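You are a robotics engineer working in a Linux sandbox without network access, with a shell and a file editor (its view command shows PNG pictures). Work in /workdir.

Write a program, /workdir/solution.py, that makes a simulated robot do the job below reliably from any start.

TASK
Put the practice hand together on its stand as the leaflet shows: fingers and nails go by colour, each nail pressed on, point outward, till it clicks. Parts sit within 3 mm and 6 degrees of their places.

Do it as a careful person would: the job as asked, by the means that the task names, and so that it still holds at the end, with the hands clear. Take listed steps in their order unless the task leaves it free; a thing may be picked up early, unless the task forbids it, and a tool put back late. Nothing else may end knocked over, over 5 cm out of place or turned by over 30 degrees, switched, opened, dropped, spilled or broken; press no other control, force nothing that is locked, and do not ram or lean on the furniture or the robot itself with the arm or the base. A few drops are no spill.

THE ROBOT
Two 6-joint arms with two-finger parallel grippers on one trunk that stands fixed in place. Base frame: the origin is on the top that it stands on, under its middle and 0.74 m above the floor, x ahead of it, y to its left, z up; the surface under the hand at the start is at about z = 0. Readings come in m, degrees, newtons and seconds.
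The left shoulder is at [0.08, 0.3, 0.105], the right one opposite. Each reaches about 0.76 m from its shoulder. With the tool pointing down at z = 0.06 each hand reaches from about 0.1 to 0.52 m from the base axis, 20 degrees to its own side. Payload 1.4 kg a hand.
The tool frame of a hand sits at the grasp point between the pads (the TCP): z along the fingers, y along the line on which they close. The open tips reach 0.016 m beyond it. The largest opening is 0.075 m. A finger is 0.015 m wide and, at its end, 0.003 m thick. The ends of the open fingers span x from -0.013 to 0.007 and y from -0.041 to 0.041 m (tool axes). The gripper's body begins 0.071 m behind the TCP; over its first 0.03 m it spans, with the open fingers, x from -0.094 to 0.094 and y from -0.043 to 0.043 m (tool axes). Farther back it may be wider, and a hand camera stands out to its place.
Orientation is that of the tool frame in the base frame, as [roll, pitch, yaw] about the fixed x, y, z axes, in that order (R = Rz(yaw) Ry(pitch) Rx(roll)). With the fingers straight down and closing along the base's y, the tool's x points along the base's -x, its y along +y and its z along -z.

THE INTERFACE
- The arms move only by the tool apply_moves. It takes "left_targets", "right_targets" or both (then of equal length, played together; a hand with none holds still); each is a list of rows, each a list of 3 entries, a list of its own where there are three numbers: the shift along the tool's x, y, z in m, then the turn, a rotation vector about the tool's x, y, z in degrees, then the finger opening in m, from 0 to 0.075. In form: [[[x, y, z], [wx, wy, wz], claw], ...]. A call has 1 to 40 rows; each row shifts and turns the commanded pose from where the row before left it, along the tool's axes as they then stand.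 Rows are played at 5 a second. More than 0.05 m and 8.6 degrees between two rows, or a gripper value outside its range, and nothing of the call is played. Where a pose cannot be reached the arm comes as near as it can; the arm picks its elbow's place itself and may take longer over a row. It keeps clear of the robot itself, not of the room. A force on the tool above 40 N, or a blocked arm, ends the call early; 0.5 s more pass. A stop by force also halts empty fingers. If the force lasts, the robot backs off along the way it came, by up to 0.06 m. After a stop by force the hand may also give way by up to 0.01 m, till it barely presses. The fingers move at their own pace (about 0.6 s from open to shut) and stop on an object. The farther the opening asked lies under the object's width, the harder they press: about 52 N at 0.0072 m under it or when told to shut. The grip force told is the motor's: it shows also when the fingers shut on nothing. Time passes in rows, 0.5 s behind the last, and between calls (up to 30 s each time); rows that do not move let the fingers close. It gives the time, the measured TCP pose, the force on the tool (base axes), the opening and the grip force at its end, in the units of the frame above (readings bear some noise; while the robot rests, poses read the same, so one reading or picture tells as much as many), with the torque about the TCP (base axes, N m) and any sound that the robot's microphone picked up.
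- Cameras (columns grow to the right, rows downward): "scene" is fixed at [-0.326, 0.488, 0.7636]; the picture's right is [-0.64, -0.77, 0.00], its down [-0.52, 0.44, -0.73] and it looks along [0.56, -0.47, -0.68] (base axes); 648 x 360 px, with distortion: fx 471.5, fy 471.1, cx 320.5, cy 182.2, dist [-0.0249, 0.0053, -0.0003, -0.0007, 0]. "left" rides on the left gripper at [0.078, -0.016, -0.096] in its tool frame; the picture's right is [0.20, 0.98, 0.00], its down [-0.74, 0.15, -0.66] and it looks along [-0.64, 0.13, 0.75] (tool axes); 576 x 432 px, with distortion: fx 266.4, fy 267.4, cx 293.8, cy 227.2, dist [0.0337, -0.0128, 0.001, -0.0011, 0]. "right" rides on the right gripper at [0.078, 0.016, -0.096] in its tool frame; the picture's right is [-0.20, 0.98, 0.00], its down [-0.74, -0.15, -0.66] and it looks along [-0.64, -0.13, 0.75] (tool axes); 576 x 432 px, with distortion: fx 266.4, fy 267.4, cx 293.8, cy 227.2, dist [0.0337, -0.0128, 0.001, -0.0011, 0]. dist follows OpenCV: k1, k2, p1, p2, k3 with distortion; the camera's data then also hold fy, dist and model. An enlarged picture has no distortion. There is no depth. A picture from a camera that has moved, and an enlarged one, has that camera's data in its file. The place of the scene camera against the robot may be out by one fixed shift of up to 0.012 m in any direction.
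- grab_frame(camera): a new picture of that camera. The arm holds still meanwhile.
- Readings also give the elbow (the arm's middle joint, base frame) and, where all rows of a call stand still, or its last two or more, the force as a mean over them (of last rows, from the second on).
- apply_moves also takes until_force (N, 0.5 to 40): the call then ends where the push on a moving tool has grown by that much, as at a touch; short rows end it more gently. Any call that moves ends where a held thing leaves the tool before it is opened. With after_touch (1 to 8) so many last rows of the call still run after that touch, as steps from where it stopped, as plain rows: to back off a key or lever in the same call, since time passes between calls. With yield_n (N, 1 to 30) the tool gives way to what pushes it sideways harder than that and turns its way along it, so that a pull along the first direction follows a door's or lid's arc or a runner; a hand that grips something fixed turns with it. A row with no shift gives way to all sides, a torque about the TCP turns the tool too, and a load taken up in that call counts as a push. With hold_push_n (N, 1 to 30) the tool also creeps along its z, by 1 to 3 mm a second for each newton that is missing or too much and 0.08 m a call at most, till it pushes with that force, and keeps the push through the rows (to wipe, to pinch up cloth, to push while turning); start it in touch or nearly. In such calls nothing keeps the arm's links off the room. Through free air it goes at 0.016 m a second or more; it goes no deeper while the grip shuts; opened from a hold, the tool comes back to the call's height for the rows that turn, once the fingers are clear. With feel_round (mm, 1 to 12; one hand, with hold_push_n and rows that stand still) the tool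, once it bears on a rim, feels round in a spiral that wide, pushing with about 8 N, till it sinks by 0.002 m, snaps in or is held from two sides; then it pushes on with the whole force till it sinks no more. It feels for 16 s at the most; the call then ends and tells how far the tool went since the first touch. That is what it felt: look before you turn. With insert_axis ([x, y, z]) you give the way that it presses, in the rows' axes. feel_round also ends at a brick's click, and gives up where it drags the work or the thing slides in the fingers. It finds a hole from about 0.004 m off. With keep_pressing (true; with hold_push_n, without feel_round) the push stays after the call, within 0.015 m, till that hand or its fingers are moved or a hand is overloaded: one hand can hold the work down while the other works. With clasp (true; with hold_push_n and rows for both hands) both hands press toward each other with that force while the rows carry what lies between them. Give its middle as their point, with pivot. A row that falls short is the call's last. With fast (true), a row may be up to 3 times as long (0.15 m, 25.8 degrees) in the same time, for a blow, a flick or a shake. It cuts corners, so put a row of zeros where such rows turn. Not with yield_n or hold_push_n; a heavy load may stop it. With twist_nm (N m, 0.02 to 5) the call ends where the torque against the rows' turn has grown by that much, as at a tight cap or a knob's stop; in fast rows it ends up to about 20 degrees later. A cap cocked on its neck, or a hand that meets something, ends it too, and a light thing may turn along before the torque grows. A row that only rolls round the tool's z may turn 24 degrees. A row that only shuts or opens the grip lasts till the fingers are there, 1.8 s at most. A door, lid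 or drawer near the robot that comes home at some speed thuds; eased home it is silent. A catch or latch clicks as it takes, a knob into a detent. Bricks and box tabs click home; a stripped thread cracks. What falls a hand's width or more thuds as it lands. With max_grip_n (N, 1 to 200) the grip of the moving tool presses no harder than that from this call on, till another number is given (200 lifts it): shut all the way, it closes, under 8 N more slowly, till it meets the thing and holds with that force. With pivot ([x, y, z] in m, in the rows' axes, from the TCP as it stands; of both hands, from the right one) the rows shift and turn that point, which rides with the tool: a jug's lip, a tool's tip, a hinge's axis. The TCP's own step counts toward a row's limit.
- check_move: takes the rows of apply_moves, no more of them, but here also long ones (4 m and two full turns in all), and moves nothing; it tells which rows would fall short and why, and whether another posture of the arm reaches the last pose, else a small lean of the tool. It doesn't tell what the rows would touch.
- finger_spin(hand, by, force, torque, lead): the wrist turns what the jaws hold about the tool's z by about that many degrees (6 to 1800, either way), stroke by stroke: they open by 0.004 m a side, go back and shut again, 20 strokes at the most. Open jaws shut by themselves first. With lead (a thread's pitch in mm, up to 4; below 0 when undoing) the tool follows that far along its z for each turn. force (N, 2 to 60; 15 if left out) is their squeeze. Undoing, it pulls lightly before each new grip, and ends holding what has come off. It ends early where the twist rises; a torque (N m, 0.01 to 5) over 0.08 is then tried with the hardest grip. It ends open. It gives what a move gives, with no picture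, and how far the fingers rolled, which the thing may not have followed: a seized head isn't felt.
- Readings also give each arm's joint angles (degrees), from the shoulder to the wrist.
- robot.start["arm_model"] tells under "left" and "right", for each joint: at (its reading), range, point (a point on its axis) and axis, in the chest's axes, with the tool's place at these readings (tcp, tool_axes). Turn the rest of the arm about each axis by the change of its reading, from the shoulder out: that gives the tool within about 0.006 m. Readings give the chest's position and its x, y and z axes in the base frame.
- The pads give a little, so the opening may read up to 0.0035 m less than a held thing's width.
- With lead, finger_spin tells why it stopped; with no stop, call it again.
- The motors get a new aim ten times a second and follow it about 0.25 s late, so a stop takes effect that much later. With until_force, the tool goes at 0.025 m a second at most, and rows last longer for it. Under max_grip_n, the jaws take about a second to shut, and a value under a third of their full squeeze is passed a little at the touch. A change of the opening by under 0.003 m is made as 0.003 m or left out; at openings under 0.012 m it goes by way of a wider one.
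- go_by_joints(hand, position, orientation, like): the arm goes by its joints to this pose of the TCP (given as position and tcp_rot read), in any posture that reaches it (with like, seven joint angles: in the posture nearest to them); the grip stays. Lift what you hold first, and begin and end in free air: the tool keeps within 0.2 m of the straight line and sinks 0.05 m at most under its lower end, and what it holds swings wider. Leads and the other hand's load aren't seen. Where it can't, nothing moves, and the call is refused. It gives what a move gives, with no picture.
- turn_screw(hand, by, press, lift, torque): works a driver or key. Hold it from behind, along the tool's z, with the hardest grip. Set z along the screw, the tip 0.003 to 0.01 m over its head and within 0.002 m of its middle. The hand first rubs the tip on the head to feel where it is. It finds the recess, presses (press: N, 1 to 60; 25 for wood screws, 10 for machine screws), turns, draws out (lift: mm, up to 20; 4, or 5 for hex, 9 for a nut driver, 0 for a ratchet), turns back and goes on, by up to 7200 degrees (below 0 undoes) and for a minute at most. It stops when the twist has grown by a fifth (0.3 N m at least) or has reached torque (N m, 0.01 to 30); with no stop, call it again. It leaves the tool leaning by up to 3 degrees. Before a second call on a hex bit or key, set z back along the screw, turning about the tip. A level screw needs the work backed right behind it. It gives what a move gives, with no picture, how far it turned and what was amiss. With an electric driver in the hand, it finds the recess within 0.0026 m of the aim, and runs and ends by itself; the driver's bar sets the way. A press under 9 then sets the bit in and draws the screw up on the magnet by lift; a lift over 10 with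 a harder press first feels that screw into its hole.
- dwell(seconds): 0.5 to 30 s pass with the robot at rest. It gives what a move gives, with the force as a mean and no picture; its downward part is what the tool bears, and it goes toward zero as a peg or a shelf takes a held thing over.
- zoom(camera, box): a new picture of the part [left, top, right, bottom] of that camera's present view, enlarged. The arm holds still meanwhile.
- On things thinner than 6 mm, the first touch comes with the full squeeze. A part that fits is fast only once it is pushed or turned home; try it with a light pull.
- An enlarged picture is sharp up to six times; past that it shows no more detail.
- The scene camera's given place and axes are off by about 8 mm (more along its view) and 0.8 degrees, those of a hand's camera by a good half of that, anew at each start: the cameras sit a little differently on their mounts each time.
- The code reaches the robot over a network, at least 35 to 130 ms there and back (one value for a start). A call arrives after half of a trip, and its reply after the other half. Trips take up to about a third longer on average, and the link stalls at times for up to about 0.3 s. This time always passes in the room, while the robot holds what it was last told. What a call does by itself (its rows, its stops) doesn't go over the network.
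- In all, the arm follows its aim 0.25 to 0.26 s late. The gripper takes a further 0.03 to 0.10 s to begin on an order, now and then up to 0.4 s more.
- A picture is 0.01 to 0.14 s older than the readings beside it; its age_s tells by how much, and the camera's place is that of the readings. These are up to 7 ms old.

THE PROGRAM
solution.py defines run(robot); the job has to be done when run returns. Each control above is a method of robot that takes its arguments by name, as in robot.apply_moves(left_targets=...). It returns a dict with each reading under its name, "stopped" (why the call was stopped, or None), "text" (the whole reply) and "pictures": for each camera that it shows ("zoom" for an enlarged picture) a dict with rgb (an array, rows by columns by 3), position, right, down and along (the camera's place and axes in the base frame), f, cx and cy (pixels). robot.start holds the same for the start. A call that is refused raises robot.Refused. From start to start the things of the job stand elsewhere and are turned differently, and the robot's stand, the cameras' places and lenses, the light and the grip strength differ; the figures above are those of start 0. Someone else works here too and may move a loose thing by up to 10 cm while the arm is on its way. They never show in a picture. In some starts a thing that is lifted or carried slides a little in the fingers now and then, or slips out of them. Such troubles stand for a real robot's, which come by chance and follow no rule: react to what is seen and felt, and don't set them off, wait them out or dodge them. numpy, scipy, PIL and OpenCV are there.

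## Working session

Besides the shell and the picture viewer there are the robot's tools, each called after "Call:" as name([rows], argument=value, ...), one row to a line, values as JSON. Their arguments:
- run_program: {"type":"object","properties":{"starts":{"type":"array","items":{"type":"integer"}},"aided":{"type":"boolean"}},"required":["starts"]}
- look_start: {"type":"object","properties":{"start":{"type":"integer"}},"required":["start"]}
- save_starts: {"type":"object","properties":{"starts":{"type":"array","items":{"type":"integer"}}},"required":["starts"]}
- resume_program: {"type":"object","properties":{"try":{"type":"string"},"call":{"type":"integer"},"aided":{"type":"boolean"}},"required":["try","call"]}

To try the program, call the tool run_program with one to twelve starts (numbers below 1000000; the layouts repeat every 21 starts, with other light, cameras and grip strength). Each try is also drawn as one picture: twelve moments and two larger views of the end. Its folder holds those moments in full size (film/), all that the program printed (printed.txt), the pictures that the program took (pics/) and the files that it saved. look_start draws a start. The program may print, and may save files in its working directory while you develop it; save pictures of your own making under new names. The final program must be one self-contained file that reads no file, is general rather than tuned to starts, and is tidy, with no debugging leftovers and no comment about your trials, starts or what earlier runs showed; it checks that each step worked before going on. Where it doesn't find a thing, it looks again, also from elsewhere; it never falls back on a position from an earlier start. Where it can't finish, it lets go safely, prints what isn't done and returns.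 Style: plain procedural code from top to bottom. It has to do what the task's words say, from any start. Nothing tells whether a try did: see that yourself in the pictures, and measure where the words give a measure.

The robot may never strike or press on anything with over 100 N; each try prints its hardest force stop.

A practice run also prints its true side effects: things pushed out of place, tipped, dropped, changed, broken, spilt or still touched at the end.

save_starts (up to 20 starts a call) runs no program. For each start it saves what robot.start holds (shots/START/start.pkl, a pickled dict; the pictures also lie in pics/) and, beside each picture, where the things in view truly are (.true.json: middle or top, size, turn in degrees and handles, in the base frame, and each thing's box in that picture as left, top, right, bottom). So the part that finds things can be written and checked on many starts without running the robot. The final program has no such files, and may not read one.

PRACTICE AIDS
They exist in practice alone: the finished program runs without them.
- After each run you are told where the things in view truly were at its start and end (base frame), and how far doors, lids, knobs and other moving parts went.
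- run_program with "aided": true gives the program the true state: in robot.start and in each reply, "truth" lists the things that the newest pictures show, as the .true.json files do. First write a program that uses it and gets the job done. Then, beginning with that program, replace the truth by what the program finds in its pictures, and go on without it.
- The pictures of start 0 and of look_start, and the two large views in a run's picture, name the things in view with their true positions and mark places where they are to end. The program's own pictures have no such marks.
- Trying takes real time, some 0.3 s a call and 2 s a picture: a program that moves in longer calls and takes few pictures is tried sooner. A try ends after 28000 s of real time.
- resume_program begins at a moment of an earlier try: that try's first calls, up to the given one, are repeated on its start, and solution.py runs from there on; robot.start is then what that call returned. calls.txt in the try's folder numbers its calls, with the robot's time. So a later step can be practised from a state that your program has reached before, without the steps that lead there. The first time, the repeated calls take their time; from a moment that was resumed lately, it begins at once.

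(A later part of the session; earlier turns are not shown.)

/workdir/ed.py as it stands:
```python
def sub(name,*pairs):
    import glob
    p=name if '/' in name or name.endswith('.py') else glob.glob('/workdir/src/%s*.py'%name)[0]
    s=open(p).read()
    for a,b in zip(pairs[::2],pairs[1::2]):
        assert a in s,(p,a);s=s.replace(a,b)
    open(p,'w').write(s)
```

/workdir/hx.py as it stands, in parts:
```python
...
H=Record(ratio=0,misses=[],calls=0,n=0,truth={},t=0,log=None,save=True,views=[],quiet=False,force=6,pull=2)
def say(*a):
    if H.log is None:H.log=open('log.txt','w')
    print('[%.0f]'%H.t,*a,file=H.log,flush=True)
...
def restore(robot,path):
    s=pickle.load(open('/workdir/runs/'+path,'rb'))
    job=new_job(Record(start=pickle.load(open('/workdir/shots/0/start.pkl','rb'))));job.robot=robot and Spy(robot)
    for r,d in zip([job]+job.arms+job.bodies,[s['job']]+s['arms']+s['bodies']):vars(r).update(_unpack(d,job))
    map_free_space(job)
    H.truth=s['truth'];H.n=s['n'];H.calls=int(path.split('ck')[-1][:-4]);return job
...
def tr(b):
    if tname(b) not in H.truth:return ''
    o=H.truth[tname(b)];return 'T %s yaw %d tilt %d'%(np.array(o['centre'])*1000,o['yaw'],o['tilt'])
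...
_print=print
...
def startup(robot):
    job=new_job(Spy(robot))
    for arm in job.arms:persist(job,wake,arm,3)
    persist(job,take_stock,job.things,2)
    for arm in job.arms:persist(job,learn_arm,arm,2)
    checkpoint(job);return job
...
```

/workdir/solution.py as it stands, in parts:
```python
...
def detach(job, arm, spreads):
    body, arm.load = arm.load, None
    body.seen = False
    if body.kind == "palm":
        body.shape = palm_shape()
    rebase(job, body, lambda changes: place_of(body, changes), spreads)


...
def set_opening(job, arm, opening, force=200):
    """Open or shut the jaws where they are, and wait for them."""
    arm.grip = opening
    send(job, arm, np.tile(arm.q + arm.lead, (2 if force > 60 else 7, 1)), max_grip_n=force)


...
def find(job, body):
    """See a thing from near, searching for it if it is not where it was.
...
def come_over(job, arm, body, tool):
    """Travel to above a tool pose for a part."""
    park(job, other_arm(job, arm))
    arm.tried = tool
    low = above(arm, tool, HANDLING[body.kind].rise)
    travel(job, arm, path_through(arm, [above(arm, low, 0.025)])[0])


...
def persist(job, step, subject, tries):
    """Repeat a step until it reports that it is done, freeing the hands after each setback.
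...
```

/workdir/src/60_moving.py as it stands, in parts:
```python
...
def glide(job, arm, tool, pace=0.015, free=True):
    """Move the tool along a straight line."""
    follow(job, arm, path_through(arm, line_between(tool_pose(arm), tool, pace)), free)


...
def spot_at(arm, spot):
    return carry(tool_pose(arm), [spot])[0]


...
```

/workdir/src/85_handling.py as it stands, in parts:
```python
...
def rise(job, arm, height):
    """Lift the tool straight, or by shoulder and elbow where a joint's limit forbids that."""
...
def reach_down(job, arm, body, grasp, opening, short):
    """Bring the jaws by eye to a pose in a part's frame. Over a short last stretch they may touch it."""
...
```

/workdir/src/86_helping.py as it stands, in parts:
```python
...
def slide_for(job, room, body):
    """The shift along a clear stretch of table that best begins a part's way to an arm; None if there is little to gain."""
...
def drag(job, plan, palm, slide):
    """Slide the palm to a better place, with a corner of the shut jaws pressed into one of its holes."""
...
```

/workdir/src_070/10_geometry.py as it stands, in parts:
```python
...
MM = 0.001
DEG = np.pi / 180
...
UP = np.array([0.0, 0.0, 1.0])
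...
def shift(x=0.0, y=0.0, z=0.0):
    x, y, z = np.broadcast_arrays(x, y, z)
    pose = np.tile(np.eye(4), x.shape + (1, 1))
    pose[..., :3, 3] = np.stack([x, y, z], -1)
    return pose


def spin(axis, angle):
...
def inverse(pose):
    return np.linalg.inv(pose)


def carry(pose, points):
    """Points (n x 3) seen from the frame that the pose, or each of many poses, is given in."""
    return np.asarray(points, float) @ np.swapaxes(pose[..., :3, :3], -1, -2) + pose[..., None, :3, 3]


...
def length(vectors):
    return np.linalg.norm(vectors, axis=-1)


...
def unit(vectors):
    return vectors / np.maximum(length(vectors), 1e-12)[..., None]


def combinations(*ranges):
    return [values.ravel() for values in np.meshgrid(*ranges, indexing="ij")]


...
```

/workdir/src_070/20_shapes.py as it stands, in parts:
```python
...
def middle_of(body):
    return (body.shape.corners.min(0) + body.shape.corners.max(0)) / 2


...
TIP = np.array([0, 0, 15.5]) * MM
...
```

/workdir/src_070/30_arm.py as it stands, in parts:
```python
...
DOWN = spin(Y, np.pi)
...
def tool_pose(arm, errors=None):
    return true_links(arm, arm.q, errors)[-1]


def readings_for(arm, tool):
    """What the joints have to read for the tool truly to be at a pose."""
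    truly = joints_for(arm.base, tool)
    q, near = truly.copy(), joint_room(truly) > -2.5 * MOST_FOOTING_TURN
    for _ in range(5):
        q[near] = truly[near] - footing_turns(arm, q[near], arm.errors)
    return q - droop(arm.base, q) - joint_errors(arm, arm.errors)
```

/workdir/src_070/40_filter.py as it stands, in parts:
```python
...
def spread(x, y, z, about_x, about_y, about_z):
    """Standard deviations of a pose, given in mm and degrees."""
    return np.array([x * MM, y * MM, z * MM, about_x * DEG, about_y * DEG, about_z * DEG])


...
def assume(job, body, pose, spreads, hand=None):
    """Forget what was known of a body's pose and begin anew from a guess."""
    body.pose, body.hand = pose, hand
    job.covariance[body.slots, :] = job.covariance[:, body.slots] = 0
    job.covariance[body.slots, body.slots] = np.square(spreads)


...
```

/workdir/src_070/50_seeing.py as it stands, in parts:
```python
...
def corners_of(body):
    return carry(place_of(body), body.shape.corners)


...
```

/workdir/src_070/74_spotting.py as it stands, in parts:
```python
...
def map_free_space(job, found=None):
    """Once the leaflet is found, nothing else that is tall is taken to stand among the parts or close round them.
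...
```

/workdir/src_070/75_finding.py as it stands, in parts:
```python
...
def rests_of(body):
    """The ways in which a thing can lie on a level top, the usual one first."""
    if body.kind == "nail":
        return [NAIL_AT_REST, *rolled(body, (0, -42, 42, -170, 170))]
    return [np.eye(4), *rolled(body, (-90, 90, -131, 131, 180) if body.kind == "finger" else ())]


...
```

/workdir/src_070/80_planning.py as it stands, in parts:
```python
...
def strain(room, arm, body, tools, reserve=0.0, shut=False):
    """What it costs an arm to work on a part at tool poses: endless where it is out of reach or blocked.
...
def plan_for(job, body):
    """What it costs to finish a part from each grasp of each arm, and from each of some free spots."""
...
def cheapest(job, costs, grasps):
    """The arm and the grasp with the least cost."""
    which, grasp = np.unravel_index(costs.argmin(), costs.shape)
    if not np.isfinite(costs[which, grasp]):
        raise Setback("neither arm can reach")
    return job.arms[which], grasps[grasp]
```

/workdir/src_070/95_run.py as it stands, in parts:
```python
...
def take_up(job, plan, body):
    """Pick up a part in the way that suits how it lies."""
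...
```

Call:
run_program(starts=[563,542,2117,2138,2159,2180], aided=true)

```text
start 563: the program ran to its end; ended at 377 s after 221 calls; force stops 0; side effects: none; picture: runs/071_start563/film.png
truly, at the start (base frame, m): hand stand middle [0.398, -0.196, 0.015], turned 134.0 degrees; practice palm middle [0.243, -0.004, 0.011], turned -39.0 degrees; red ball thumb middle [0.53, -0.506, 0.008], turned 168.0 degrees; yellow ball finger middle [0.313, -0.398, 0.008], turned 168.0 degrees; green ball finger middle [0.484, -0.632, 0.008], turned 143.0 degrees; blue ball finger middle [0.357, -0.492, 0.008], turned 47.0 degrees; purple ball finger middle [0.438, -0.459, 0.008], turned 156.0 degrees; red almond nail middle [0.532, -0.329, 0.02], turned 135.0 degrees; yellow almond nail middle [0.718, -0.337, 0.006], turned 110.0 degrees; green almond nail middle [0.484, -0.392, 0.006], turned 169.0 degrees; blue almond nail middle [0.599, -0.219, 0.006], turned -139.0 degrees; purple almond nail middle [0.564, -0.445, 0.006], turned -130.0 degrees; leaflet middle [0.556, 0.057, 0.133], turned -44.0 degrees; cotton bud pot middle [0.065, 0.631, 0.048], turned -45.0 degrees
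truly, at the end (base frame, m): hand stand middle [0.399, -0.117, 0.015], turned 129.0 degrees; practice palm middle [0.243, -0.004, 0.011], turned -39.0 degrees; red ball thumb middle [0.53, -0.506, 0.008], turned 168.0 degrees; yellow ball finger middle [0.313, -0.398, 0.008], turned 168.0 degrees; green ball finger middle [0.484, -0.632, 0.008], turned 143.0 degrees; blue ball finger middle [0.357, -0.492, 0.008], turned 47.0 degrees; purple ball finger middle [0.438, -0.459, 0.008], turned 156.0 degrees; red almond nail middle [0.539, -0.336, 0.02], turned 135.0 degrees; yellow almond nail middle [0.707, -0.295, 0.005], turned -37.0 degrees; green almond nail middle [0.484, -0.392, 0.006], turned 169.0 degrees; blue almond nail middle [0.599, -0.219, 0.006], turned -139.0 degrees; purple almond nail middle [0.564, -0.445, 0.006], turned -130.0 degrees; tip holder middle [0.575, -0.366, 0.01], turned 135.0 degrees; tall glass middle [1.017, -0.324, 0.075], turned -45.0 degrees; art brush middle [1.018, -0.304, 0.125], turned 50.0 degrees; art brush middle [1.031, -0.306, 0.126], turned 53.0 degrees

start 542: the program ran to its end; ended at 525 s after 399 calls; force stops 0; side effects: ph nail1 is still touched; picture: runs/071_start542/film.png
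truly, at the start (base frame, m): hand stand middle [0.398, -0.196, 0.015], turned 134.0 degrees; practice palm middle [0.243, -0.004, 0.011], turned -39.0 degrees; red ball thumb middle [0.53, -0.506, 0.008], turned 168.0 degrees; yellow ball finger middle [0.313, -0.398, 0.008], turned 168.0 degrees; green ball finger middle [0.484, -0.632, 0.008], turned 143.0 degrees; blue ball finger middle [0.357, -0.492, 0.008], turned 47.0 degrees; purple ball finger middle [0.438, -0.459, 0.008], turned 156.0 degrees; red almond nail middle [0.532, -0.329, 0.02], turned 135.0 degrees; yellow almond nail middle [0.718, -0.337, 0.006], turned 110.0 degrees; green almond nail middle [0.484, -0.392, 0.006], turned 169.0 degrees; blue almond nail middle [0.599, -0.219, 0.006], turned -139.0 degrees; purple almond nail middle [0.564, -0.445, 0.006], turned -130.0 degrees; leaflet middle [0.556, 0.057, 0.133], turned -44.0 degrees; cotton bud pot middle [0.065, 0.631, 0.048], turned -45.0 degrees
truly, at the end (base frame, m): hand stand middle [0.398, -0.196, 0.015], turned 134.0 degrees; practice palm middle [0.243, -0.004, 0.011], turned -39.0 degrees; red ball thumb middle [0.53, -0.506, 0.008], turned 168.0 degrees; yellow ball finger middle [0.313, -0.398, 0.008], turned 168.0 degrees; green ball finger middle [0.484, -0.632, 0.008], turned 143.0 degrees; blue ball finger middle [0.357, -0.492, 0.008], turned 47.0 degrees; purple ball finger middle [0.438, -0.459, 0.008], turned 156.0 degrees; red almond nail middle [0.532, -0.329, 0.02], turned 135.0 degrees; yellow almond nail middle [0.366, -0.179, 0.157], turned -150.0 degrees; green almond nail middle [0.484, -0.392, 0.006], turned 169.0 degrees; blue almond nail middle [0.599, -0.219, 0.006], turned -139.0 degrees; purple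 almond nail middle [0.564, -0.445, 0.006], turned -130.0 degrees; leaflet middle [0.556, 0.057, 0.133], turned -44.0 degrees; tip holder middle [0.567, -0.359, 0.01], turned 135.0 degrees

start 2117: the program ran to its end; ended at 318 s after 177 calls; force stops 1, the hardest at 40 N; side effects: ph nail1 is still touched; picture: runs/071_start2117/film.png
truly, at the start (base frame, m): hand stand middle [0.398, -0.196, 0.015], turned 134.0 degrees; practice palm middle [0.243, -0.004, 0.011], turned -39.0 degrees; red ball thumb middle [0.53, -0.506, 0.008], turned 168.0 degrees; yellow ball finger middle [0.313, -0.398, 0.008], turned 168.0 degrees; green ball finger middle [0.484, -0.632, 0.008], turned 143.0 degrees; blue ball finger middle [0.357, -0.492, 0.008], turned 47.0 degrees; purple ball finger middle [0.438, -0.459, 0.008], turned 156.0 degrees; red almond nail middle [0.532, -0.329, 0.02], turned 135.0 degrees; yellow almond nail middle [0.718, -0.337, 0.006], turned 110.0 degrees; green almond nail middle [0.484, -0.392, 0.006], turned 169.0 degrees; blue almond nail middle [0.599, -0.219, 0.006], turned -139.0 degrees; purple almond nail middle [0.564, -0.445, 0.006], turned -130.0 degrees; leaflet middle [0.556, 0.057, 0.133], turned -44.0 degrees; cotton bud pot middle [0.065, 0.631, 0.048], turned -45.0 degrees
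truly, at the end (base frame, m): hand stand middle [0.398, -0.196, 0.015], turned 134.0 degrees; red ball thumb middle [0.53, -0.506, 0.008], turned 168.0 degrees; yellow ball finger middle [0.313, -0.398, 0.008], turned 168.0 degrees; green ball finger middle [0.484, -0.632, 0.008], turned 143.0 degrees; blue ball finger middle [0.357, -0.492, 0.008], turned 47.0 degrees; purple ball finger middle [0.438, -0.459, 0.008], turned 156.0 degrees; red almond nail middle [0.532, -0.329, 0.02], turned 135.0 degrees; yellow almond nail middle [0.726, -0.314, 0.008], turned -100.0 degrees; green almond nail middle [0.484, -0.392, 0.006], turned 169.0 degrees; purple almond nail middle [0.564, -0.445, 0.006], turned -130.0 degrees; tip holder middle [0.567, -0.359, 0.01], turned 135.0 degrees; tall glass middle [1.017, -0.324, 0.075], turned -45.0 degrees; art brush middle [1.018, -0.304, 0.125], turned 50.0 degrees; art brush middle [1.031, -0.306, 0.126], turned 53.0 degrees; art brush middle [1.036, -0.334, 0.126], turned -27.0 degrees; art brush middle [1.039, -0.322, 0.126], turned 5.0 degrees

start 2138: the program ran to its end; ended at 493 s after 341 calls; force stops 0; side effects: ph nail1 is still touched; picture: runs/071_start2138/film.png
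truly, at the start (base frame, m): hand stand middle [0.398, -0.196, 0.015], turned 134.0 degrees; practice palm middle [0.243, -0.004, 0.011], turned -39.0 degrees; red ball thumb middle [0.53, -0.506, 0.008], turned 168.0 degrees; yellow ball finger middle [0.313, -0.398, 0.008], turned 168.0 degrees; green ball finger middle [0.484, -0.632, 0.008], turned 143.0 degrees; blue ball finger middle [0.357, -0.492, 0.008], turned 47.0 degrees; purple ball finger middle [0.438, -0.459, 0.008], turned 156.0 degrees; red almond nail middle [0.532, -0.329, 0.02], turned 135.0 degrees; yellow almond nail middle [0.718, -0.337, 0.006], turned 110.0 degrees; green almond nail middle [0.484, -0.392, 0.006], turned 169.0 degrees; blue almond nail middle [0.599, -0.219, 0.006], turned -139.0 degrees; purple almond nail middle [0.564, -0.445, 0.006], turned -130.0 degrees; leaflet middle [0.556, 0.057, 0.133], turned -44.0 degrees; cotton bud pot middle [0.065, 0.631, 0.048], turned -45.0 degrees
truly, at the end (base frame, m): hand stand middle [0.398, -0.196, 0.015], turned 134.0 degrees; practice palm middle [0.243, -0.004, 0.011], turned -39.0 degrees; red ball thumb middle [0.53, -0.506, 0.008], turned 168.0 degrees; yellow ball finger middle [0.313, -0.398, 0.008], turned 168.0 degrees; green ball finger middle [0.484, -0.632, 0.008], turned 143.0 degrees; blue ball finger middle [0.357, -0.492, 0.008], turned 47.0 degrees; purple ball finger middle [0.438, -0.459, 0.008], turned 156.0 degrees; red almond nail middle [0.532, -0.329, 0.02], turned 135.0 degrees; yellow almond nail middle [0.236, -0.213, 0.116], turned -113.0 degrees; green almond nail middle [0.484, -0.392, 0.006], turned 169.0 degrees; blue almond nail middle [0.599, -0.219, 0.006], turned -139.0 degrees; purple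 almond nail middle [0.564, -0.445, 0.006], turned -130.0 degrees; tip holder middle [0.567, -0.359, 0.01], turned 135.0 degrees; leaflet middle [0.556, 0.057, 0.133], turned -44.0 degrees

start 2159: the program ran to its end; ended at 399 s after 234 calls; force stops 0; side effects: none; picture: runs/071_start2159/film.png
truly, at the start (base frame, m): hand stand middle [0.398, -0.196, 0.015], turned 134.0 degrees; practice palm middle [0.243, -0.004, 0.011], turned -39.0 degrees; red ball thumb middle [0.53, -0.506, 0.008], turned 168.0 degrees; yellow ball finger middle [0.313, -0.398, 0.008], turned 168.0 degrees; green ball finger middle [0.484, -0.632, 0.008], turned 143.0 degrees; blue ball finger middle [0.357, -0.492, 0.008], turned 47.0 degrees; purple ball finger middle [0.438, -0.459, 0.008], turned 156.0 degrees; red almond nail middle [0.532, -0.329, 0.02], turned 135.0 degrees; yellow almond nail middle [0.718, -0.337, 0.006], turned 110.0 degrees; green almond nail middle [0.484, -0.392, 0.006], turned 169.0 degrees; blue almond nail middle [0.599, -0.219, 0.006], turned -139.0 degrees; purple almond nail middle [0.564, -0.445, 0.006], turned -130.0 degrees; leaflet middle [0.556, 0.057, 0.133], turned -44.0 degrees
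truly, at the end (base frame, m): hand stand middle [0.398, -0.196, 0.015], turned 134.0 degrees; practice palm middle [0.243, -0.004, 0.011], turned -39.0 degrees; red ball thumb middle [0.53, -0.506, 0.008], turned 168.0 degrees; yellow ball finger middle [0.313, -0.398, 0.008], turned 168.0 degrees; green ball finger middle [0.484, -0.632, 0.008], turned 143.0 degrees; blue ball finger middle [0.357, -0.492, 0.008], turned 47.0 degrees; purple ball finger middle [0.438, -0.459, 0.008], turned 156.0 degrees; yellow almond nail middle [0.643, -0.407, 0.006], turned 97.0 degrees; green almond nail middle [0.484, -0.392, 0.006], turned 169.0 degrees; blue almond nail middle [0.599, -0.219, 0.006], turned -139.0 degrees; purple almond nail middle [0.564, -0.445, 0.006], turned -130.0 degrees; tip holder middle [0.57, -0.364, 0.01], turned 133.0 degrees; tall glass middle [1.017, -0.324, 0.075], turned -45.0 degrees; art brush middle [1.018, -0.304, 0.125], turned 50.0 degrees; art brush middle [1.031, -0.306, 0.126], turned 53.0 degrees; art brush middle [1.036, -0.334, 0.126], turned -27.0 degrees

start 2180: the program ran to its end; ended at 121 s after 67 calls; force stops 0; side effects: none; picture: runs/071_start2180/film.png
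truly, at the start (base frame, m): hand stand middle [0.398, -0.196, 0.015], turned 134.0 degrees; practice palm middle [0.243, -0.004, 0.011], turned -39.0 degrees; red ball thumb middle [0.53, -0.506, 0.008], turned 168.0 degrees; yellow ball finger middle [0.313, -0.398, 0.008], turned 168.0 degrees; green ball finger middle [0.484, -0.632, 0.008], turned 143.0 degrees; blue ball finger middle [0.357, -0.492, 0.008], turned 47.0 degrees; purple ball finger middle [0.438, -0.459, 0.008], turned 156.0 degrees; red almond nail middle [0.532, -0.329, 0.02], turned 135.0 degrees; yellow almond nail middle [0.718, -0.337, 0.006], turned 110.0 degrees; green almond nail middle [0.484, -0.392, 0.006], turned 169.0 degrees; blue almond nail middle [0.599, -0.219, 0.006], turned -139.0 degrees; purple almond nail middle [0.564, -0.445, 0.006], turned -130.0 degrees; leaflet middle [0.556, 0.057, 0.133], turned -44.0 degrees; cotton bud pot middle [0.065, 0.631, 0.048], turned -45.0 degrees
truly, at the end (base frame, m): hand stand middle [0.359, -0.121, 0.015], turned 133.0 degrees; practice palm middle [0.243, -0.004, 0.011], turned -39.0 degrees; red ball thumb middle [0.53, -0.506, 0.008], turned 168.0 degrees; yellow ball finger middle [0.313, -0.398, 0.008], turned 168.0 degrees; green ball finger middle [0.484, -0.632, 0.008], turned 143.0 degrees; blue ball finger middle [0.357, -0.492, 0.008], turned 47.0 degrees; purple ball finger middle [0.438, -0.459, 0.008], turned 156.0 degrees; red almond nail middle [0.532, -0.329, 0.02], turned 135.0 degrees; yellow almond nail middle [0.718, -0.337, 0.006], turned 110.0 degrees; green almond nail middle [0.484, -0.392, 0.006], turned 169.0 degrees; blue almond nail middle [0.599, -0.219, 0.006], turned -139.0 degrees; purple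 almond nail middle [0.564, -0.445, 0.006], turned -130.0 degrees; tip holder middle [0.567, -0.359, 0.01], turned 135.0 degrees; tall glass middle [1.017, -0.324, 0.075], turned -45.0 degrees; leaflet middle [0.556, 0.057, 0.133], turned -44.0 degrees; art brush middle [1.018, -0.304, 0.125], turned 50.0 degrees
```

```bash
cd /workdir && cp release_7.py solution.py; for s in 563 542 2117 2138 2159 2180; do echo "== $s"; sed -n '/CHECKPOINT/,$p' runs/071_start$s/log.txt | grep -a "pinch\|shut\|SETBACK\|lifted\|carried\|EXC\|STOPPED\|Error" | sed 's/  */ /g; s/\(\.[0-9]\)[0-9]*/\1/g' | cut -c1-100 | head -20; done
```

```text
== 563
[124] pinch right merit -1.8 opening 15 [ 2.8 -9.9 10.7 -68.2 -21.5 166.4] [[ -0. -12.3 1.8]]
[150] shut 0.0 T [ 704. -335. 5.] yaw 78 tilt 42
[150] SETBACK the jaws missed the yellow nail
[164] pinch right merit -1.8 opening 10 [ -0.5 1.5 8.7 -67.6 -17.3 131.1] [[-0. -5.3 1.9]]
[181] SETBACK something is in the way of the right hand
[182] pinch right merit -2.1 opening 39 [ -9.7 4.4 8. 150.8 0.2 -114.6] [[-1.8 0. 5. ]]
[210] shut 0.0 T [ 708. -303. 5.] yaw -42 tilt 42
[210] SETBACK the jaws missed the yellow nail
[224] pinch right merit -0.1 opening 42 [-10.2 -2.7 6. 18.2 -5.5 96.1] [[-1.3 0. 3.9]]
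[250] shut 26.9 T [ 709. -302. 5.] yaw -43 tilt 42
[251] lifted T [ 705. -299. 10.] yaw -43 tilt 43 26.9
[259] pinch right merit 0.3 opening 42 [-10.5 -1.8 5.6 12.5 -6. 97.3] [[-1.4 0. 3.3]]
[280] shut 27.3 T [ 708. -297. 5.] yaw -44 tilt 42
[281] lifted T [ 701. -297. 16.] yaw -44 tilt 42 27.3
[288] carried T [ 306. -415. 433.] yaw -44 tilt 23 27.3
[303] pinch right merit 0.4 opening 42 [-10.8 -1.6 5.9 11.4 -5.2 96.8] [[-1.6 0. 3.7]]
[323] shut 26.9 T [ 709. -300. 5.] yaw -41 tilt 42
[325] lifted T [ 701. -299. 24.] yaw -41 tilt 43 26.9
[333] pinch right merit 0.5 opening 40 [-10.5 -1.5 5.9 10.2 -4.5 97.5] [[-1.4 0. 3.6]]
[353] shut 27.3 T [ 706. -294. 5.] yaw -42 tilt 42
== 542
[117] pinch right merit -0.7 opening 26 [ 2.1 -5.2 12.3 -72. -16.4 164.9] [[-0. -7.3 3.2]]
[144] shut 7.3 T [ 721. -340. 9.] yaw 108 tilt 52
[145] lifted T [ 714. -339. 30.] yaw 108 tilt 52 7.3
[174] pinch right merit -1.3 opening 46 [ -9.4 -4.4 5. 32.3 -15.5 98.6] [[-1.2 0. 2.6]]
[199] shut 25.2 T [ 718. -339. 5.] yaw 116 tilt 42
[201] lifted T [ 710. -339. 26.] yaw 115 tilt 42 25.2
[207] carried T [ 309. -420. 436.] yaw 121 tilt 25 25.2
[232] pinch right merit -1.4 opening 45 [ 9.3 4.8 5.8 -145.4 -9.8 101.1] [[1.5 0. 2.9]]
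[258] shut 4.6 T [ 735. -343. 8.] yaw -122 tilt 111
[260] SETBACK the right arm was held up
[308] SETBACK the yellow nail is nowhere to be seen
[354] SETBACK the yellow nail is nowhere to be seen
[419] SETBACK the yellow nail is nowhere to be seen
[471] SETBACK the yellow nail is nowhere to be seen
[524] SETBACK the yellow nail is nowhere to be seen
== 2117
[121] pinch right merit -0.8 opening 25 [ 2.1 -1.9 13.3 -74.4 -16.2 163.1] [[-0. -4.2 4.3]]
[146] shut 4.5 T [ 730. -336. 8.] yaw 122 tilt 69
[147] lifted T [ 728. -336. 19.] yaw 121 tilt 69 4.5
[166] pinch right merit -1.7 opening 49 [ 10.1 4.6 6.5 -146.6 -11.1 99.7] [[2.1 0. 3.8]]
[191] shut 11.7 T [ 719. -327. 8.] yaw 46 tilt 76
[192] lifted T [ 710. -326. 18.] yaw 42 tilt 75 12.2
[199] carried T [ 303. -414. 435.] yaw 89 tilt 68 12.2
[224] pinch right merit -1.1 opening 10 [ -1.2 1.3 11.2 -100.1 13.4 145.6] [[ 0. -3.4 3. ]]
[244] SETBACK something is in the way of the right hand
[246] pinch right merit -1.4 opening 24 [ 3.7 2.4 10.3 -93.5 -27. 132.9] [[ 0. -3.6 3.8]]
[254] SETBACK the right arm was held up
[256] pinch right merit -1.2 opening 10 [ 0.8 2.4 10.7 -97.9 0. 137.1] [[ 0. -3.2 3. ]]
[268] SETBACK something is in the way of the right hand
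[269] pinch right merit -1.5 opening 10 [ -1. -4.4 8.9 73.9 -19.8 -151.4] [[ -0. -10.4 1.6]]
[282] SETBACK the right arm cannot reach
[284] pinch right merit -1.3 opening 10 [ -1.4 -3.1 11.4 -99.1 13.9 147.9] [[-0. -7.5 3. ]]
[298] SETBACK the right arm cannot reach
[300] pinch right merit -1.5 opening 29 [ 4.5 10.6 8.8 -93.9 -33.9 133. ] [[0. 4.6 2.8]]
[318] STOPPED stopped in row 7 (right hand): the force on the tool passed its limit at 40 N (the rea
[318] SETBACK the right arm stopped short
== 2138
[124] pinch right merit -1.8 opening 27 [ 3.1 -5. 14.2 -128. -8.5 152.8] [[-0. -6.8 5.3]]
[151] shut 0.0 T [ 705. -343. 6.] yaw -99 tilt 170
[151] SETBACK the jaws missed the yellow nail
[165] pinch right merit -1.4 opening 14 [ -0.1 5.5 -12.4 95.1 -3. -45.4] [[ 0. -0.5 -4.9]]
[191] shut 11.7 T [ 705. -342. 8.] yaw -105 tilt 126
[192] lifted T [ 702. -342. 22.] yaw -104 tilt 125 11.7
[216] pinch right merit -1.6 opening 16 [ -1.6 5.4 -12.4 104.6 1.3 -44.1] [[ 0. -0.2 -4.8]]
[242] shut 14.6 T [ 700. -349. 6.] yaw -118 tilt 172
[243] lifted T [ 693. -346. 25.] yaw -118 tilt 172 14.6
[249] carried T [ 310. -415. 434.] yaw -115 tilt 159 14.6
[262] pinch right merit -2.0 opening 15 [ -1.2 -1.6 -15.2 102.3 0.1 -43.1] [[-0. -7.2 -7.5]]
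[282] shut 0.0 T [ 684. -346. 6.] yaw -103 tilt 170
[282] SETBACK the jaws missed the yellow nail
[294] pinch right merit -1.4 opening 10 [ -0. 4.9 -13.2 91.4 -0.6 -37.5] [[ 0. -0. -5.]]
[320] shut 2.9 T [ 684. -345. 6.] yaw -104 tilt 170
[322] SETBACK the right arm was held up
[377] SETBACK the yellow nail is nowhere to be seen
[425] SETBACK the yellow nail is nowhere to be seen
[493] SETBACK the yellow nail is nowhere to be seen
== 2159
[128] pinch right merit -1.3 opening 35 [ 6.9 0.6 13.6 6.7 0.1 -152.9] [[1.6 0. 5.6]]
[154] shut 0.0 T [ 732. -344. 5.] yaw 94 tilt 42
[154] SETBACK the jaws missed the yellow nail
[167] pinch right merit -1.7 opening 10 [ 1.4 2.3 8.9 -113.1 14.7 124.2] [[-0. -5. 2.9]]
[184] SETBACK something is in the way of the right hand
[186] pinch right merit -2.0 opening 11 [ 4.2 1.3 8.3 -123. 2.3 117. ] [[ 0. -5.5 3. ]]
[207] shut 0.0 T [ 728. -336. 5.] yaw 113 tilt 42
[207] SETBACK the jaws missed the yellow nail
[224] pinch right merit -1.8 opening 40 [ 9.6 4.8 7.5 -147.8 -3.6 98.6] [[1.7 0. 5. ]]
[253] shut 13.6 T [ 722. -326. 7.] yaw 50 tilt 43
[255] SETBACK the right arm was held up
[258] STOPPED stopped in row 1 (right hand): the held thing left the tool; the commanded pose is now
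[258] SETBACK the yellow nail slipped out of the jaws
[290] pinch right merit 0.3 opening 31 [ 0.6 -4. 11. -84.5 -8.1 141. ] [[-0. -9.2 3. ]]
[316] shut 14.4 T [ 649. -408. 6.] yaw 92 tilt 1
[318] lifted T [ 646. -408. 25.] yaw 92 tilt 1 14.4
[326] pinch right merit -0.1 opening 29 [ 2. -1. 11.9 -89.7 -13.7 148.7] [[-0. -5. 3.4]]
[346] shut 14.4 T [ 651. -410. 7.] yaw 90 tilt 8
[348] lifted T [ 649. -409. 13.] yaw 90 tilt 8 14.4
[354] carried T [ 312. -418. 430.] yaw 76 tilt 37 14.4
== 2180
[112] pinch right merit -3.0 opening 13 [ 3.3 -8. 10.9 -52.4 -26.6 172.7] [[ -0. -10.7 2.4]]
[112] SETBACK the yellow nail is out of reach
[121] pinch right merit -2.8 opening 18 [ 5. -11.2 10.7 -65.2 -35.2 173.7] [[ -0. -13.5 2.8]]
[121] SETBACK the yellow nail is out of reach
[121] pinch right merit -2.8 opening 17 [ 5.3 -9.7 10.4 -68.2 -36.6 173.7] [[ -0. -11.8 2.7]]
[121] SETBACK the yellow nail is out of reach
[121] pinch right merit -2.9 opening 15 [ 3.3 -8.8 10.7 -53. -26.6 172.3] [[ -0. -11.5 2.2]]
[121] SETBACK the yellow nail is out of reach
[121] pinch right merit -2.7 opening 38 [ 5. -6.8 12.2 -135.8 -14.3 141.5] [[-0. -8.9 4.3]]
[121] SETBACK the yellow nail is out of reach
[121] pinch right merit -2.7 opening 18 [ 5. -11.2 10.7 -66.2 -34.8 172.8] [[ -0. -13.5 2.9]]
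[121] SETBACK the yellow nail is out of reach
[121] pinch right merit -2.6 opening 16 [ 4.9 -11.2 10.3 -67.1 -34.2 172.2] [[ -0. -13.4 2.4]]
[121] SETBACK the yellow nail is out of reach
[121] pinch right merit -3.0 opening 14 [ 5.4 -11.4 9.3 -60.6 -36.8 178.3] [[ -0. -13.5 1.7]]
[121] SETBACK the yellow nail is out of reach
```

```bash
cd /workdir && sed -n 30,112p src/70_room.py; sed -n 283,328p src/75_finding.py; grep -n -A4 "^def middle_of\|^def raised\|^def combinations\|^def carry" src/*.py
```

```text
def height_map(job, ignored):
    """How high the known things stand over each fine cell."""
    points = map_points(FINE)
    heights = np.zeros(points.shape[:2], np.float32)
    for body in job.bodies:
        if body.shape is None or body.pose is None or body.hand or any(body is other for other in ignored):
            continue
        for faces, corners in zip(body.shape.solids, body.shape.parts):
            rows, columns = cells_of(carry(body.pose, corners), FINE)
            patch = np.s_[rows.min():rows.max() + 1, columns.min():columns.max() + 1]
            planes = faces @ inverse(body.pose)
            levels = -(points[patch] @ planes[:, :3].T + planes[:, 3]) / (planes[:, Z] + 1e-9)
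            top, bottom = levels[..., planes[:, Z] > -1e-9].min(-1), levels[..., planes[:, Z] <= -1e-9].max(-1)
            heights[patch] = np.maximum(heights[patch], np.where(top >= bottom, top, 0))
    return heights


def survey_room(job, ignored=()):
    """Height maps that the jaws, the gripper's body and the middles of the links have to stay above.

    The wary ones keep more distance from tall things.
    """
    unseen = np.select([job.walled, job.known], [WALL_HEIGHT, 0], UNKNOWN_HEIGHT).astype(np.float32)
    heights = np.maximum(height_map(job, ignored), unseen)
    step = round(COARSE / FINE)
    squares, reach = disc(LINK_RADIUS / COARSE)
    bulge = np.sqrt(np.maximum(LINK_RADIUS ** 2 - squares * COARSE ** 2, 0))
    jaws = cv2.dilate(heights, disc(1)[1])
    room = Record(heights=heights, jaws=np.where(jaws > 0, jaws, -3 * MM), body=[], links=[])
    for level in (heights, np.maximum(heights, cv2.dilate(heights * (heights > 0.04), disc(0.02 / FINE)[1]))):
        room.body.append(cv2.dilate(level, disc(4)[1]) + 3 * MM)
        coarse = level.reshape(len(level) // step, step, -1, step).max((1, 3))
        room.links.append(grey_dilation(coarse, footprint=reach, structure=bulge))
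    return room


def arm_balls(arm, q):
    """Middles of balls that cover an arm at read joint angles, and its tool's pose.

    Of the balls, the first three lie next to the shoulder and the last three cover the gripper.
    """
    shoulder, elbow, _, neck, tool = true_links(arm, q)
    balls = [carry(shoulder, [(0, 0, z) for z in np.linspace(0, UPPER_ARM, 7)]),
             carry(elbow, [(x, 0, FOREARM[1]) for x in np.linspace(0.03, FOREARM[0], 5)]),
             carry(neck, [(-0.03, 0, 0.03), (0, 0, 0.045), (0, 0, 0), (0.04, 0, 0)]),
             carry(tool, [(-0.06, 0, -0.08), (0.07, 0, -0.095), (-0.02, 0, -0.045)])]
    return np.concatenate(balls, -2), tool


def clearance(room, arm, q, opening, cargo=None, wide=False):
    """How far an arm at read joint angles (n x 6) stays from things and itself: plainly, and warily (2 x n).

    Cargo is points in the tool frame. With wide, the jaws keep as far away as the gripper's body.
    """
    balls, tool = arm_balls(arm, q)
    jaws = jaw_points(opening) if cargo is None else np.vstack([jaw_points(opening), cargo])
    tests = [(balls[:, 3:-3], room.links, COARSE), (carry(tool, GRIPPER_POINTS), room.body, FINE),
             (carry(tool, jaws), room.body if wide else [room.jaws] * 2, FINE)]
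    tests = [(points[..., Z], maps, cells_of(points, cell)) for points, maps, cell in tests]
    gaps = np.min([[(levels - heights[cells]).min(-1) for heights in maps] for levels, maps, cells in tests], 0)
    from_upper_arm = length(balls[:, -3:, None] - balls[:, None, :5]).min((1, 2)) - 1.8 * LINK_RADIUS
    from_other_shoulder = length((balls - arm.foot * (1, -1, 1))[..., :2]).min(-1) - 2.7 * LINK_RADIUS
    return np.minimum(gaps, np.minimum(from_upper_arm, from_other_shoulder))


def other_arm(job, arm):
    return next(each for each in job.arms if each is not arm)


def gap_to_arm(arm, q, balls):
    """How far an arm at read joint angles (n x 6) stays from the balls of another."""
    return length(arm_balls(arm, q)[0][:, :, None] - balls[..., None, :, :]).min((1, 2)) - 2.6 * LINK_RADIUS


def travel_gaps(job, room, arm, q):
    """How far an arm at read joint angles (n x 6) stays from things and from the other arm (2 x n)."""
    other = other_arm(job, arm)
    apart = gap_to_arm(arm, q, arm_balls(other, other.q)[0])
    cargo = None if arm.load is None else carry(arm.load.pose, arm.load.shape.points)
    return np.minimum(apart, clearance(room, arm, q, max(arm.opening, arm.grip), cargo, True))

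def examine(job, body):
    """Go near where a thing is thought to be, and look at it from new sides until it is clear how it lies."""
    is_nail, pose, used, views, poses = body.kind == "nail", body.pose, [], [], [body.pose]
    if body.parent and body.parent.pose is not None and length(offset_of(body)[:3]) < 0.03:
        poses.append(seat_of(body))
    for left in (3, 2, 1, 0):
        camera = go_to_look(job, carry(pose, body.shape.corners), 0.17 + radius_of(body), used, (45 if is_nail else 55) * DEG)
        if camera is None:
            return False
        doubt = 0 if views else doubt_of(job, camera, body)
        view = sight_of(job, camera, body, pose, 0.02 + 2 * doubt)
        if view.shows and (doubt > radius_of(body) / 3 or not shows_all(view, carry(view.spotted, body.shape.corners))):
            view = sight_of(job, camera, body, view.spotted, 0.02)
        if not view.shows and (is_nail or not body.seated):
            if left < 3 and not views:
                return False
            continue
        views.append(view)
        if is_nail and len(views) == 1:
            pose = view.spotted
            continue
        if is_nail:
            guess = fit_nail(job, views, body)
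            clear = guess.sound and guess.score > 1.1 and guess.lead > 0.06 * left
        else:
            poses += guesses_at(job, view, body, view.spotted) + [view.spotted] if view.shows else []
            spreads = spread(2, 2, 2, 7, 7, 6) if body.parent else spread(2, 2, 0.2, 0.5, 0.5, 3)
            guesses = [fit_views(job, views[-2:], body, start, spreads) for start in poses[:2] + poses[:1:-1][:14]]
            for each in guesses:
                each.score -= 0.1 * (each.pose[Z, Z] < 0.8)
            told = [each for each in guesses if credible(job, view, body, each.pose)]
            guess = best_of(told or guesses)
            whole = body.kind != "finger" or shows_all(view, carry(guess.pose, body.shape.corners))
            clear = guess.sound and (len(views) > 1 or guess.fit.match > 0.75) and (bool(told) and whole or left == 0)
        say('examine', body.name, clear, '%.2f lead %.2f' % (guess.score, guess.lead), euler(guess.pose), tr(body))
        show(job, view, body, guess)
        say('slot', credible(job, view, body, guess.pose), '%.2f' % H.ratio, len(told), len(guesses)) if body.kind == 'finger' else None
        pose = guess.pose
        if clear:
            adopt(job, view, body, guess, spread(4, 4, 3, 3, 3, 4) if body.parent else spread(10, 10, 0.3, 0.3, 0.3, 5))
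            body.seen, body.likeness, body.seated = True, 1.0, in_seat(body)
            look_round(job, camera, body)
            settle(job, body)
            map_free_space(job, body)
            return True
    return False
src/10_geometry.py:55:def carry(pose, points):
src/10_geometry.py-56-    """Points (n x 3) seen from the frame that the pose, or each of many poses, is given in."""
src/10_geometry.py-57-    return np.asarray(points, float) @ np.swapaxes(pose[..., :3, :3], -1, -2) + pose[..., None, :3, 3]
src/10_geometry.py-58-
src/10_geometry.py-59-
--
src/10_geometry.py:77:def raised(pose, height):
src/10_geometry.py-78-    return shift(z=height) @ pose
src/10_geometry.py-79-
src/10_geometry.py-80-
src/10_geometry.py-81-def heading(pose):
--
src/10_geometry.py:98:def combinations(*ranges):
src/10_geometry.py-99-    return [values.ravel() for values in np.meshgrid(*ranges, indexing="ij")]
src/10_geometry.py-100-
src/10_geometry.py-101-
src/10_geometry.py-102-def ring(x, y, z, radius, count=20):
--
src/20_shapes.py:64:def middle_of(body):
src/20_shapes.py-65-    return (body.shape.corners.min(0) + body.shape.corners.max(0)) / 2
src/20_shapes.py-66-
src/20_shapes.py-67-
src/20_shapes.py-68-def radius_of(body):
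```

```bash
cd /workdir && python3 - <<'E'
from ed import sub
sub('86','''def slide_for(job, room, body):
    """The shift along a clear stretch of table that best begins a part's way to an arm; None if there is little to gain."""''',
'''def slides_for(job, room, body):
    """The shifts along clear stretches of table that begin a part's way to an arm, and how much each gains."""''',
'''    H.map = Record(crowded=crowded, to_go=to_go, gain=costs[0] - costs.min())
    return slides[costs.argmin()] if costs.min() < costs[0] - 0.004 else None
''','''    gains = costs[0] - costs
    return slides[gains > 0.004], gains[gains > 0.004]


def rake(job, plan, body):
    """Draw a small part nearer that lies on the table at the end of the arms' reach, with the flat of the shut jaws.

    False if there is no need or no way.
    """
    corners, middle = corners_of(body), carry(body.pose, [middle_of(body)])[0] * (1, 1, 0)
    easy = any(length(middle - arm.foot) < EASY_REACH - 0.01 * min(len(arm.failures), 6) for arm in job.arms)
    slides, gains = ((), ()) if easy or corners[:, Z].min() > 4 * MM else slides_for(job, plan.room, body)
    if not len(slides):
        return False
    which, leans, rolls = combinations(np.arange(len(slides)), np.arange(26, 60, 4) * DEG, (-np.pi / 2, np.pi / 2))
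    slides, ways = slides[which], unit(slides[which])
    behind = ((corners - middle) @ ways.T - np.outer(corners[:, Z], np.tan(leans + 10 * DEG))).min(0) - 8 * MM
    tools = spin(Z, np.arctan2(ways[:, Y], ways[:, X])) @ spin(Y, leans) @ spin(Z, rolls) @ DOWN @ shift(2 * MM, 0, -TIP[Z])
    tools = shift(*(middle + behind[:, None] * ways + 2 * MM * UP).T) @ tools
    along = shift(*np.multiply.outer(np.linspace(0, 1, 5), slides).transpose(2, 0, 1)) @ tools
    costs = np.array([strain(plan.room, arm, body, along, shut=True).sum(0) - 20 * gains[which] + 2 * leans
                      + np.exp((45 * DEG - np.nan_to_num(readings_for(arm, tools)[:, 2])) / (8 * DEG)) for arm in job.arms])
    if not np.isfinite(costs).any():
        return False
    arm, best = cheapest(job, costs, np.arange(len(tools)))
    say('rake', arm.side, slides[best] * 1000, 'lean %.0f roll %.0f cost %.1f' % (leans[best] / DEG, rolls[best] / DEG, costs.min()), readings_for(arm, tools[best]) / DEG, tr(body))
    reach_down(job, arm, body, inverse(body.pose) @ tools[best], 0.0, 4 * MM)
    start, body.seen = tool_pose(arm), False
    say('raking', spot_at(arm, TIP) * 1000, tr(body))
    glide(job, arm, shift(*slides[best]) @ start, 0.006, free=False)
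    say('raked', spot_at(arm, TIP) * 1000, tr(body))
    assume(job, body, shift(*slides[best] - 5 * MM * ways[best]) @ body.pose, spread(15, 15, 1, 5, 5, 20))
    rise(job, arm, 0.04)
    return True
''','''    slide = slide_for(job, plan.room, body) if body is job.palm and doubtful else None
    if slide is not None:
        drag(job, plan, body, slide)
''','''    slides, gains = slides_for(job, plan.room, body) if body is job.palm and doubtful else ((), ())
    if len(slides):
        drag(job, plan, body, slides[gains.argmax()])
''','''DRAG_FORCE = 12
''','''DRAG_FORCE = 12
EASY_REACH = 0.6
''')
sub('95','''    if not body.hand:
        take_up(job, plan, body)
''','''    if not body.hand and not rake(job, plan, body):
        take_up(job, plan, body)
''')
E
cat > q38.py <<'E'
from hx import *
import hx,time
class Stop(Exception):pass
def rd(*a):raise Stop()
hx.reach_down=rd;hx.say=lambda *a:hx._print(*a)
for s in (563,542,2117,2138,2159,2180):
    job=restore(None,glob.glob('runs/071_start%d/ck*.pkl'%s)[0][5:])
    b=job.nails[1]
    for p in ((.718,-.337),(.76,-.34),(.789,-.347))[:3 if s in(563,2180) else 1]:
        b.pose=shift(*p)@spin(Z,110*DEG)@rests_of(b)[0];map_free_space(job,b)
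        plan=plan_for(job,b);t=time.process_time()
        try:hx._print(s,p,rake(job,plan,b))
        except Stop:hx._print(s,p,'cpu %.1f'%(time.process_time()-t))
E
python3 q38.py
```

```text
rake right [-79.7  -7.    0. ] lean 54 roll -90 cost 2.4 [ -0.7  64.4  54.1   8.   -4.3 -93.4] T [ 718. -337.    6.] yaw 110 tilt 24
563 (0.718, -0.337) cpu 0.2
563 (0.76, -0.34) False
563 (0.789, -0.347) False
rake right [-78.8 -13.9   0. ] lean 54 roll -90 cost 2.3 [ -1.3  63.1  56.8   6.9  -8.9 -96.8] T [ 718. -337.    6.] yaw 110 tilt 24
542 (0.718, -0.337) cpu 0.2
rake right [-79.7  -7.    0. ] lean 54 roll -90 cost 2.3 [ -0.6  64.   54.9   7.5  -4.2 -93.2] T [ 718. -337.    6.] yaw 110 tilt 24
2117 (0.718, -0.337) cpu 0.2
rake right [-78.8 -13.9   0. ] lean 54 roll -90 cost 2.3 [ -1.   62.7  57.    7.1  -9.4 -97.1] T [ 718. -337.    6.] yaw 110 tilt 24
2138 (0.718, -0.337) cpu 0.2
rake right [-78.8 -13.9   0. ] lean 54 roll -90 cost 2.4 [ -1.2  63.7  55.5   7.6  -8.9 -96.6] T [ 718. -337.    6.] yaw 110 tilt 24
2159 (0.718, -0.337) cpu 0.2
rake right [-59.1 -10.4   0. ] lean 54 roll -90 cost 2.3 [ -1.7  63.   56.8   7.   -9.1 -96.6] T [ 718. -337.    6.] yaw 110 tilt 24
2180 (0.718, -0.337) cpu 0.2
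2180 (0.76, -0.34) False
2180 (0.789, -0.347) False
```

```bash
cd /workdir && cat > sol_rake.py <<'E'
import sys; sys.path.insert(0,'/workdir')
import hx,traceback
from hx import *
def once(job,body):
    job.part=body
    if not body.seen and not body.hand:find(job,body)
    say('advance', body.name, '[]', tr(body))
    plan=plan_for(job,body)
    if not body.hand and not rake(job,plan,body):
        if H.count==0:return True
        take_up(job,plan,body)
    if not body.hand:return False
    arm=body.hand;H.count-=1
    a=job.random.uniform(-9,-2)*DEG;r=job.random.uniform(.63,.685)
    tool=shift(*job.arms[1].foot)@spin(Z,a)@shift(r,0,.018)@spin(Y,-45*DEG)@spin(Z,90*DEG)@DOWN@shift(*-TIP)
    come_over(job,arm,body,tool);glide(job,arm,tool);set_opening(job,arm,.05);detach(job,arm,spread(8,8,8,20,20,20));glide(job,arm,tool@shift(z=-.03));rise(job,arm,.03)
    say('placed',tr(body));return False
def run(robot):
  try:
    job=startup(robot);job.random=np.random.default_rng(int(H.t*100))
    for b,n in((job.nails[1],3),(job.fingers[0],1)):
        H.count=n;persist(job,once,b,14)
  except Exception:say('EXC',traceback.format_exc()[-1200:])
E
cp sol_rake.py solution.py
```

```text
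(no output)
```

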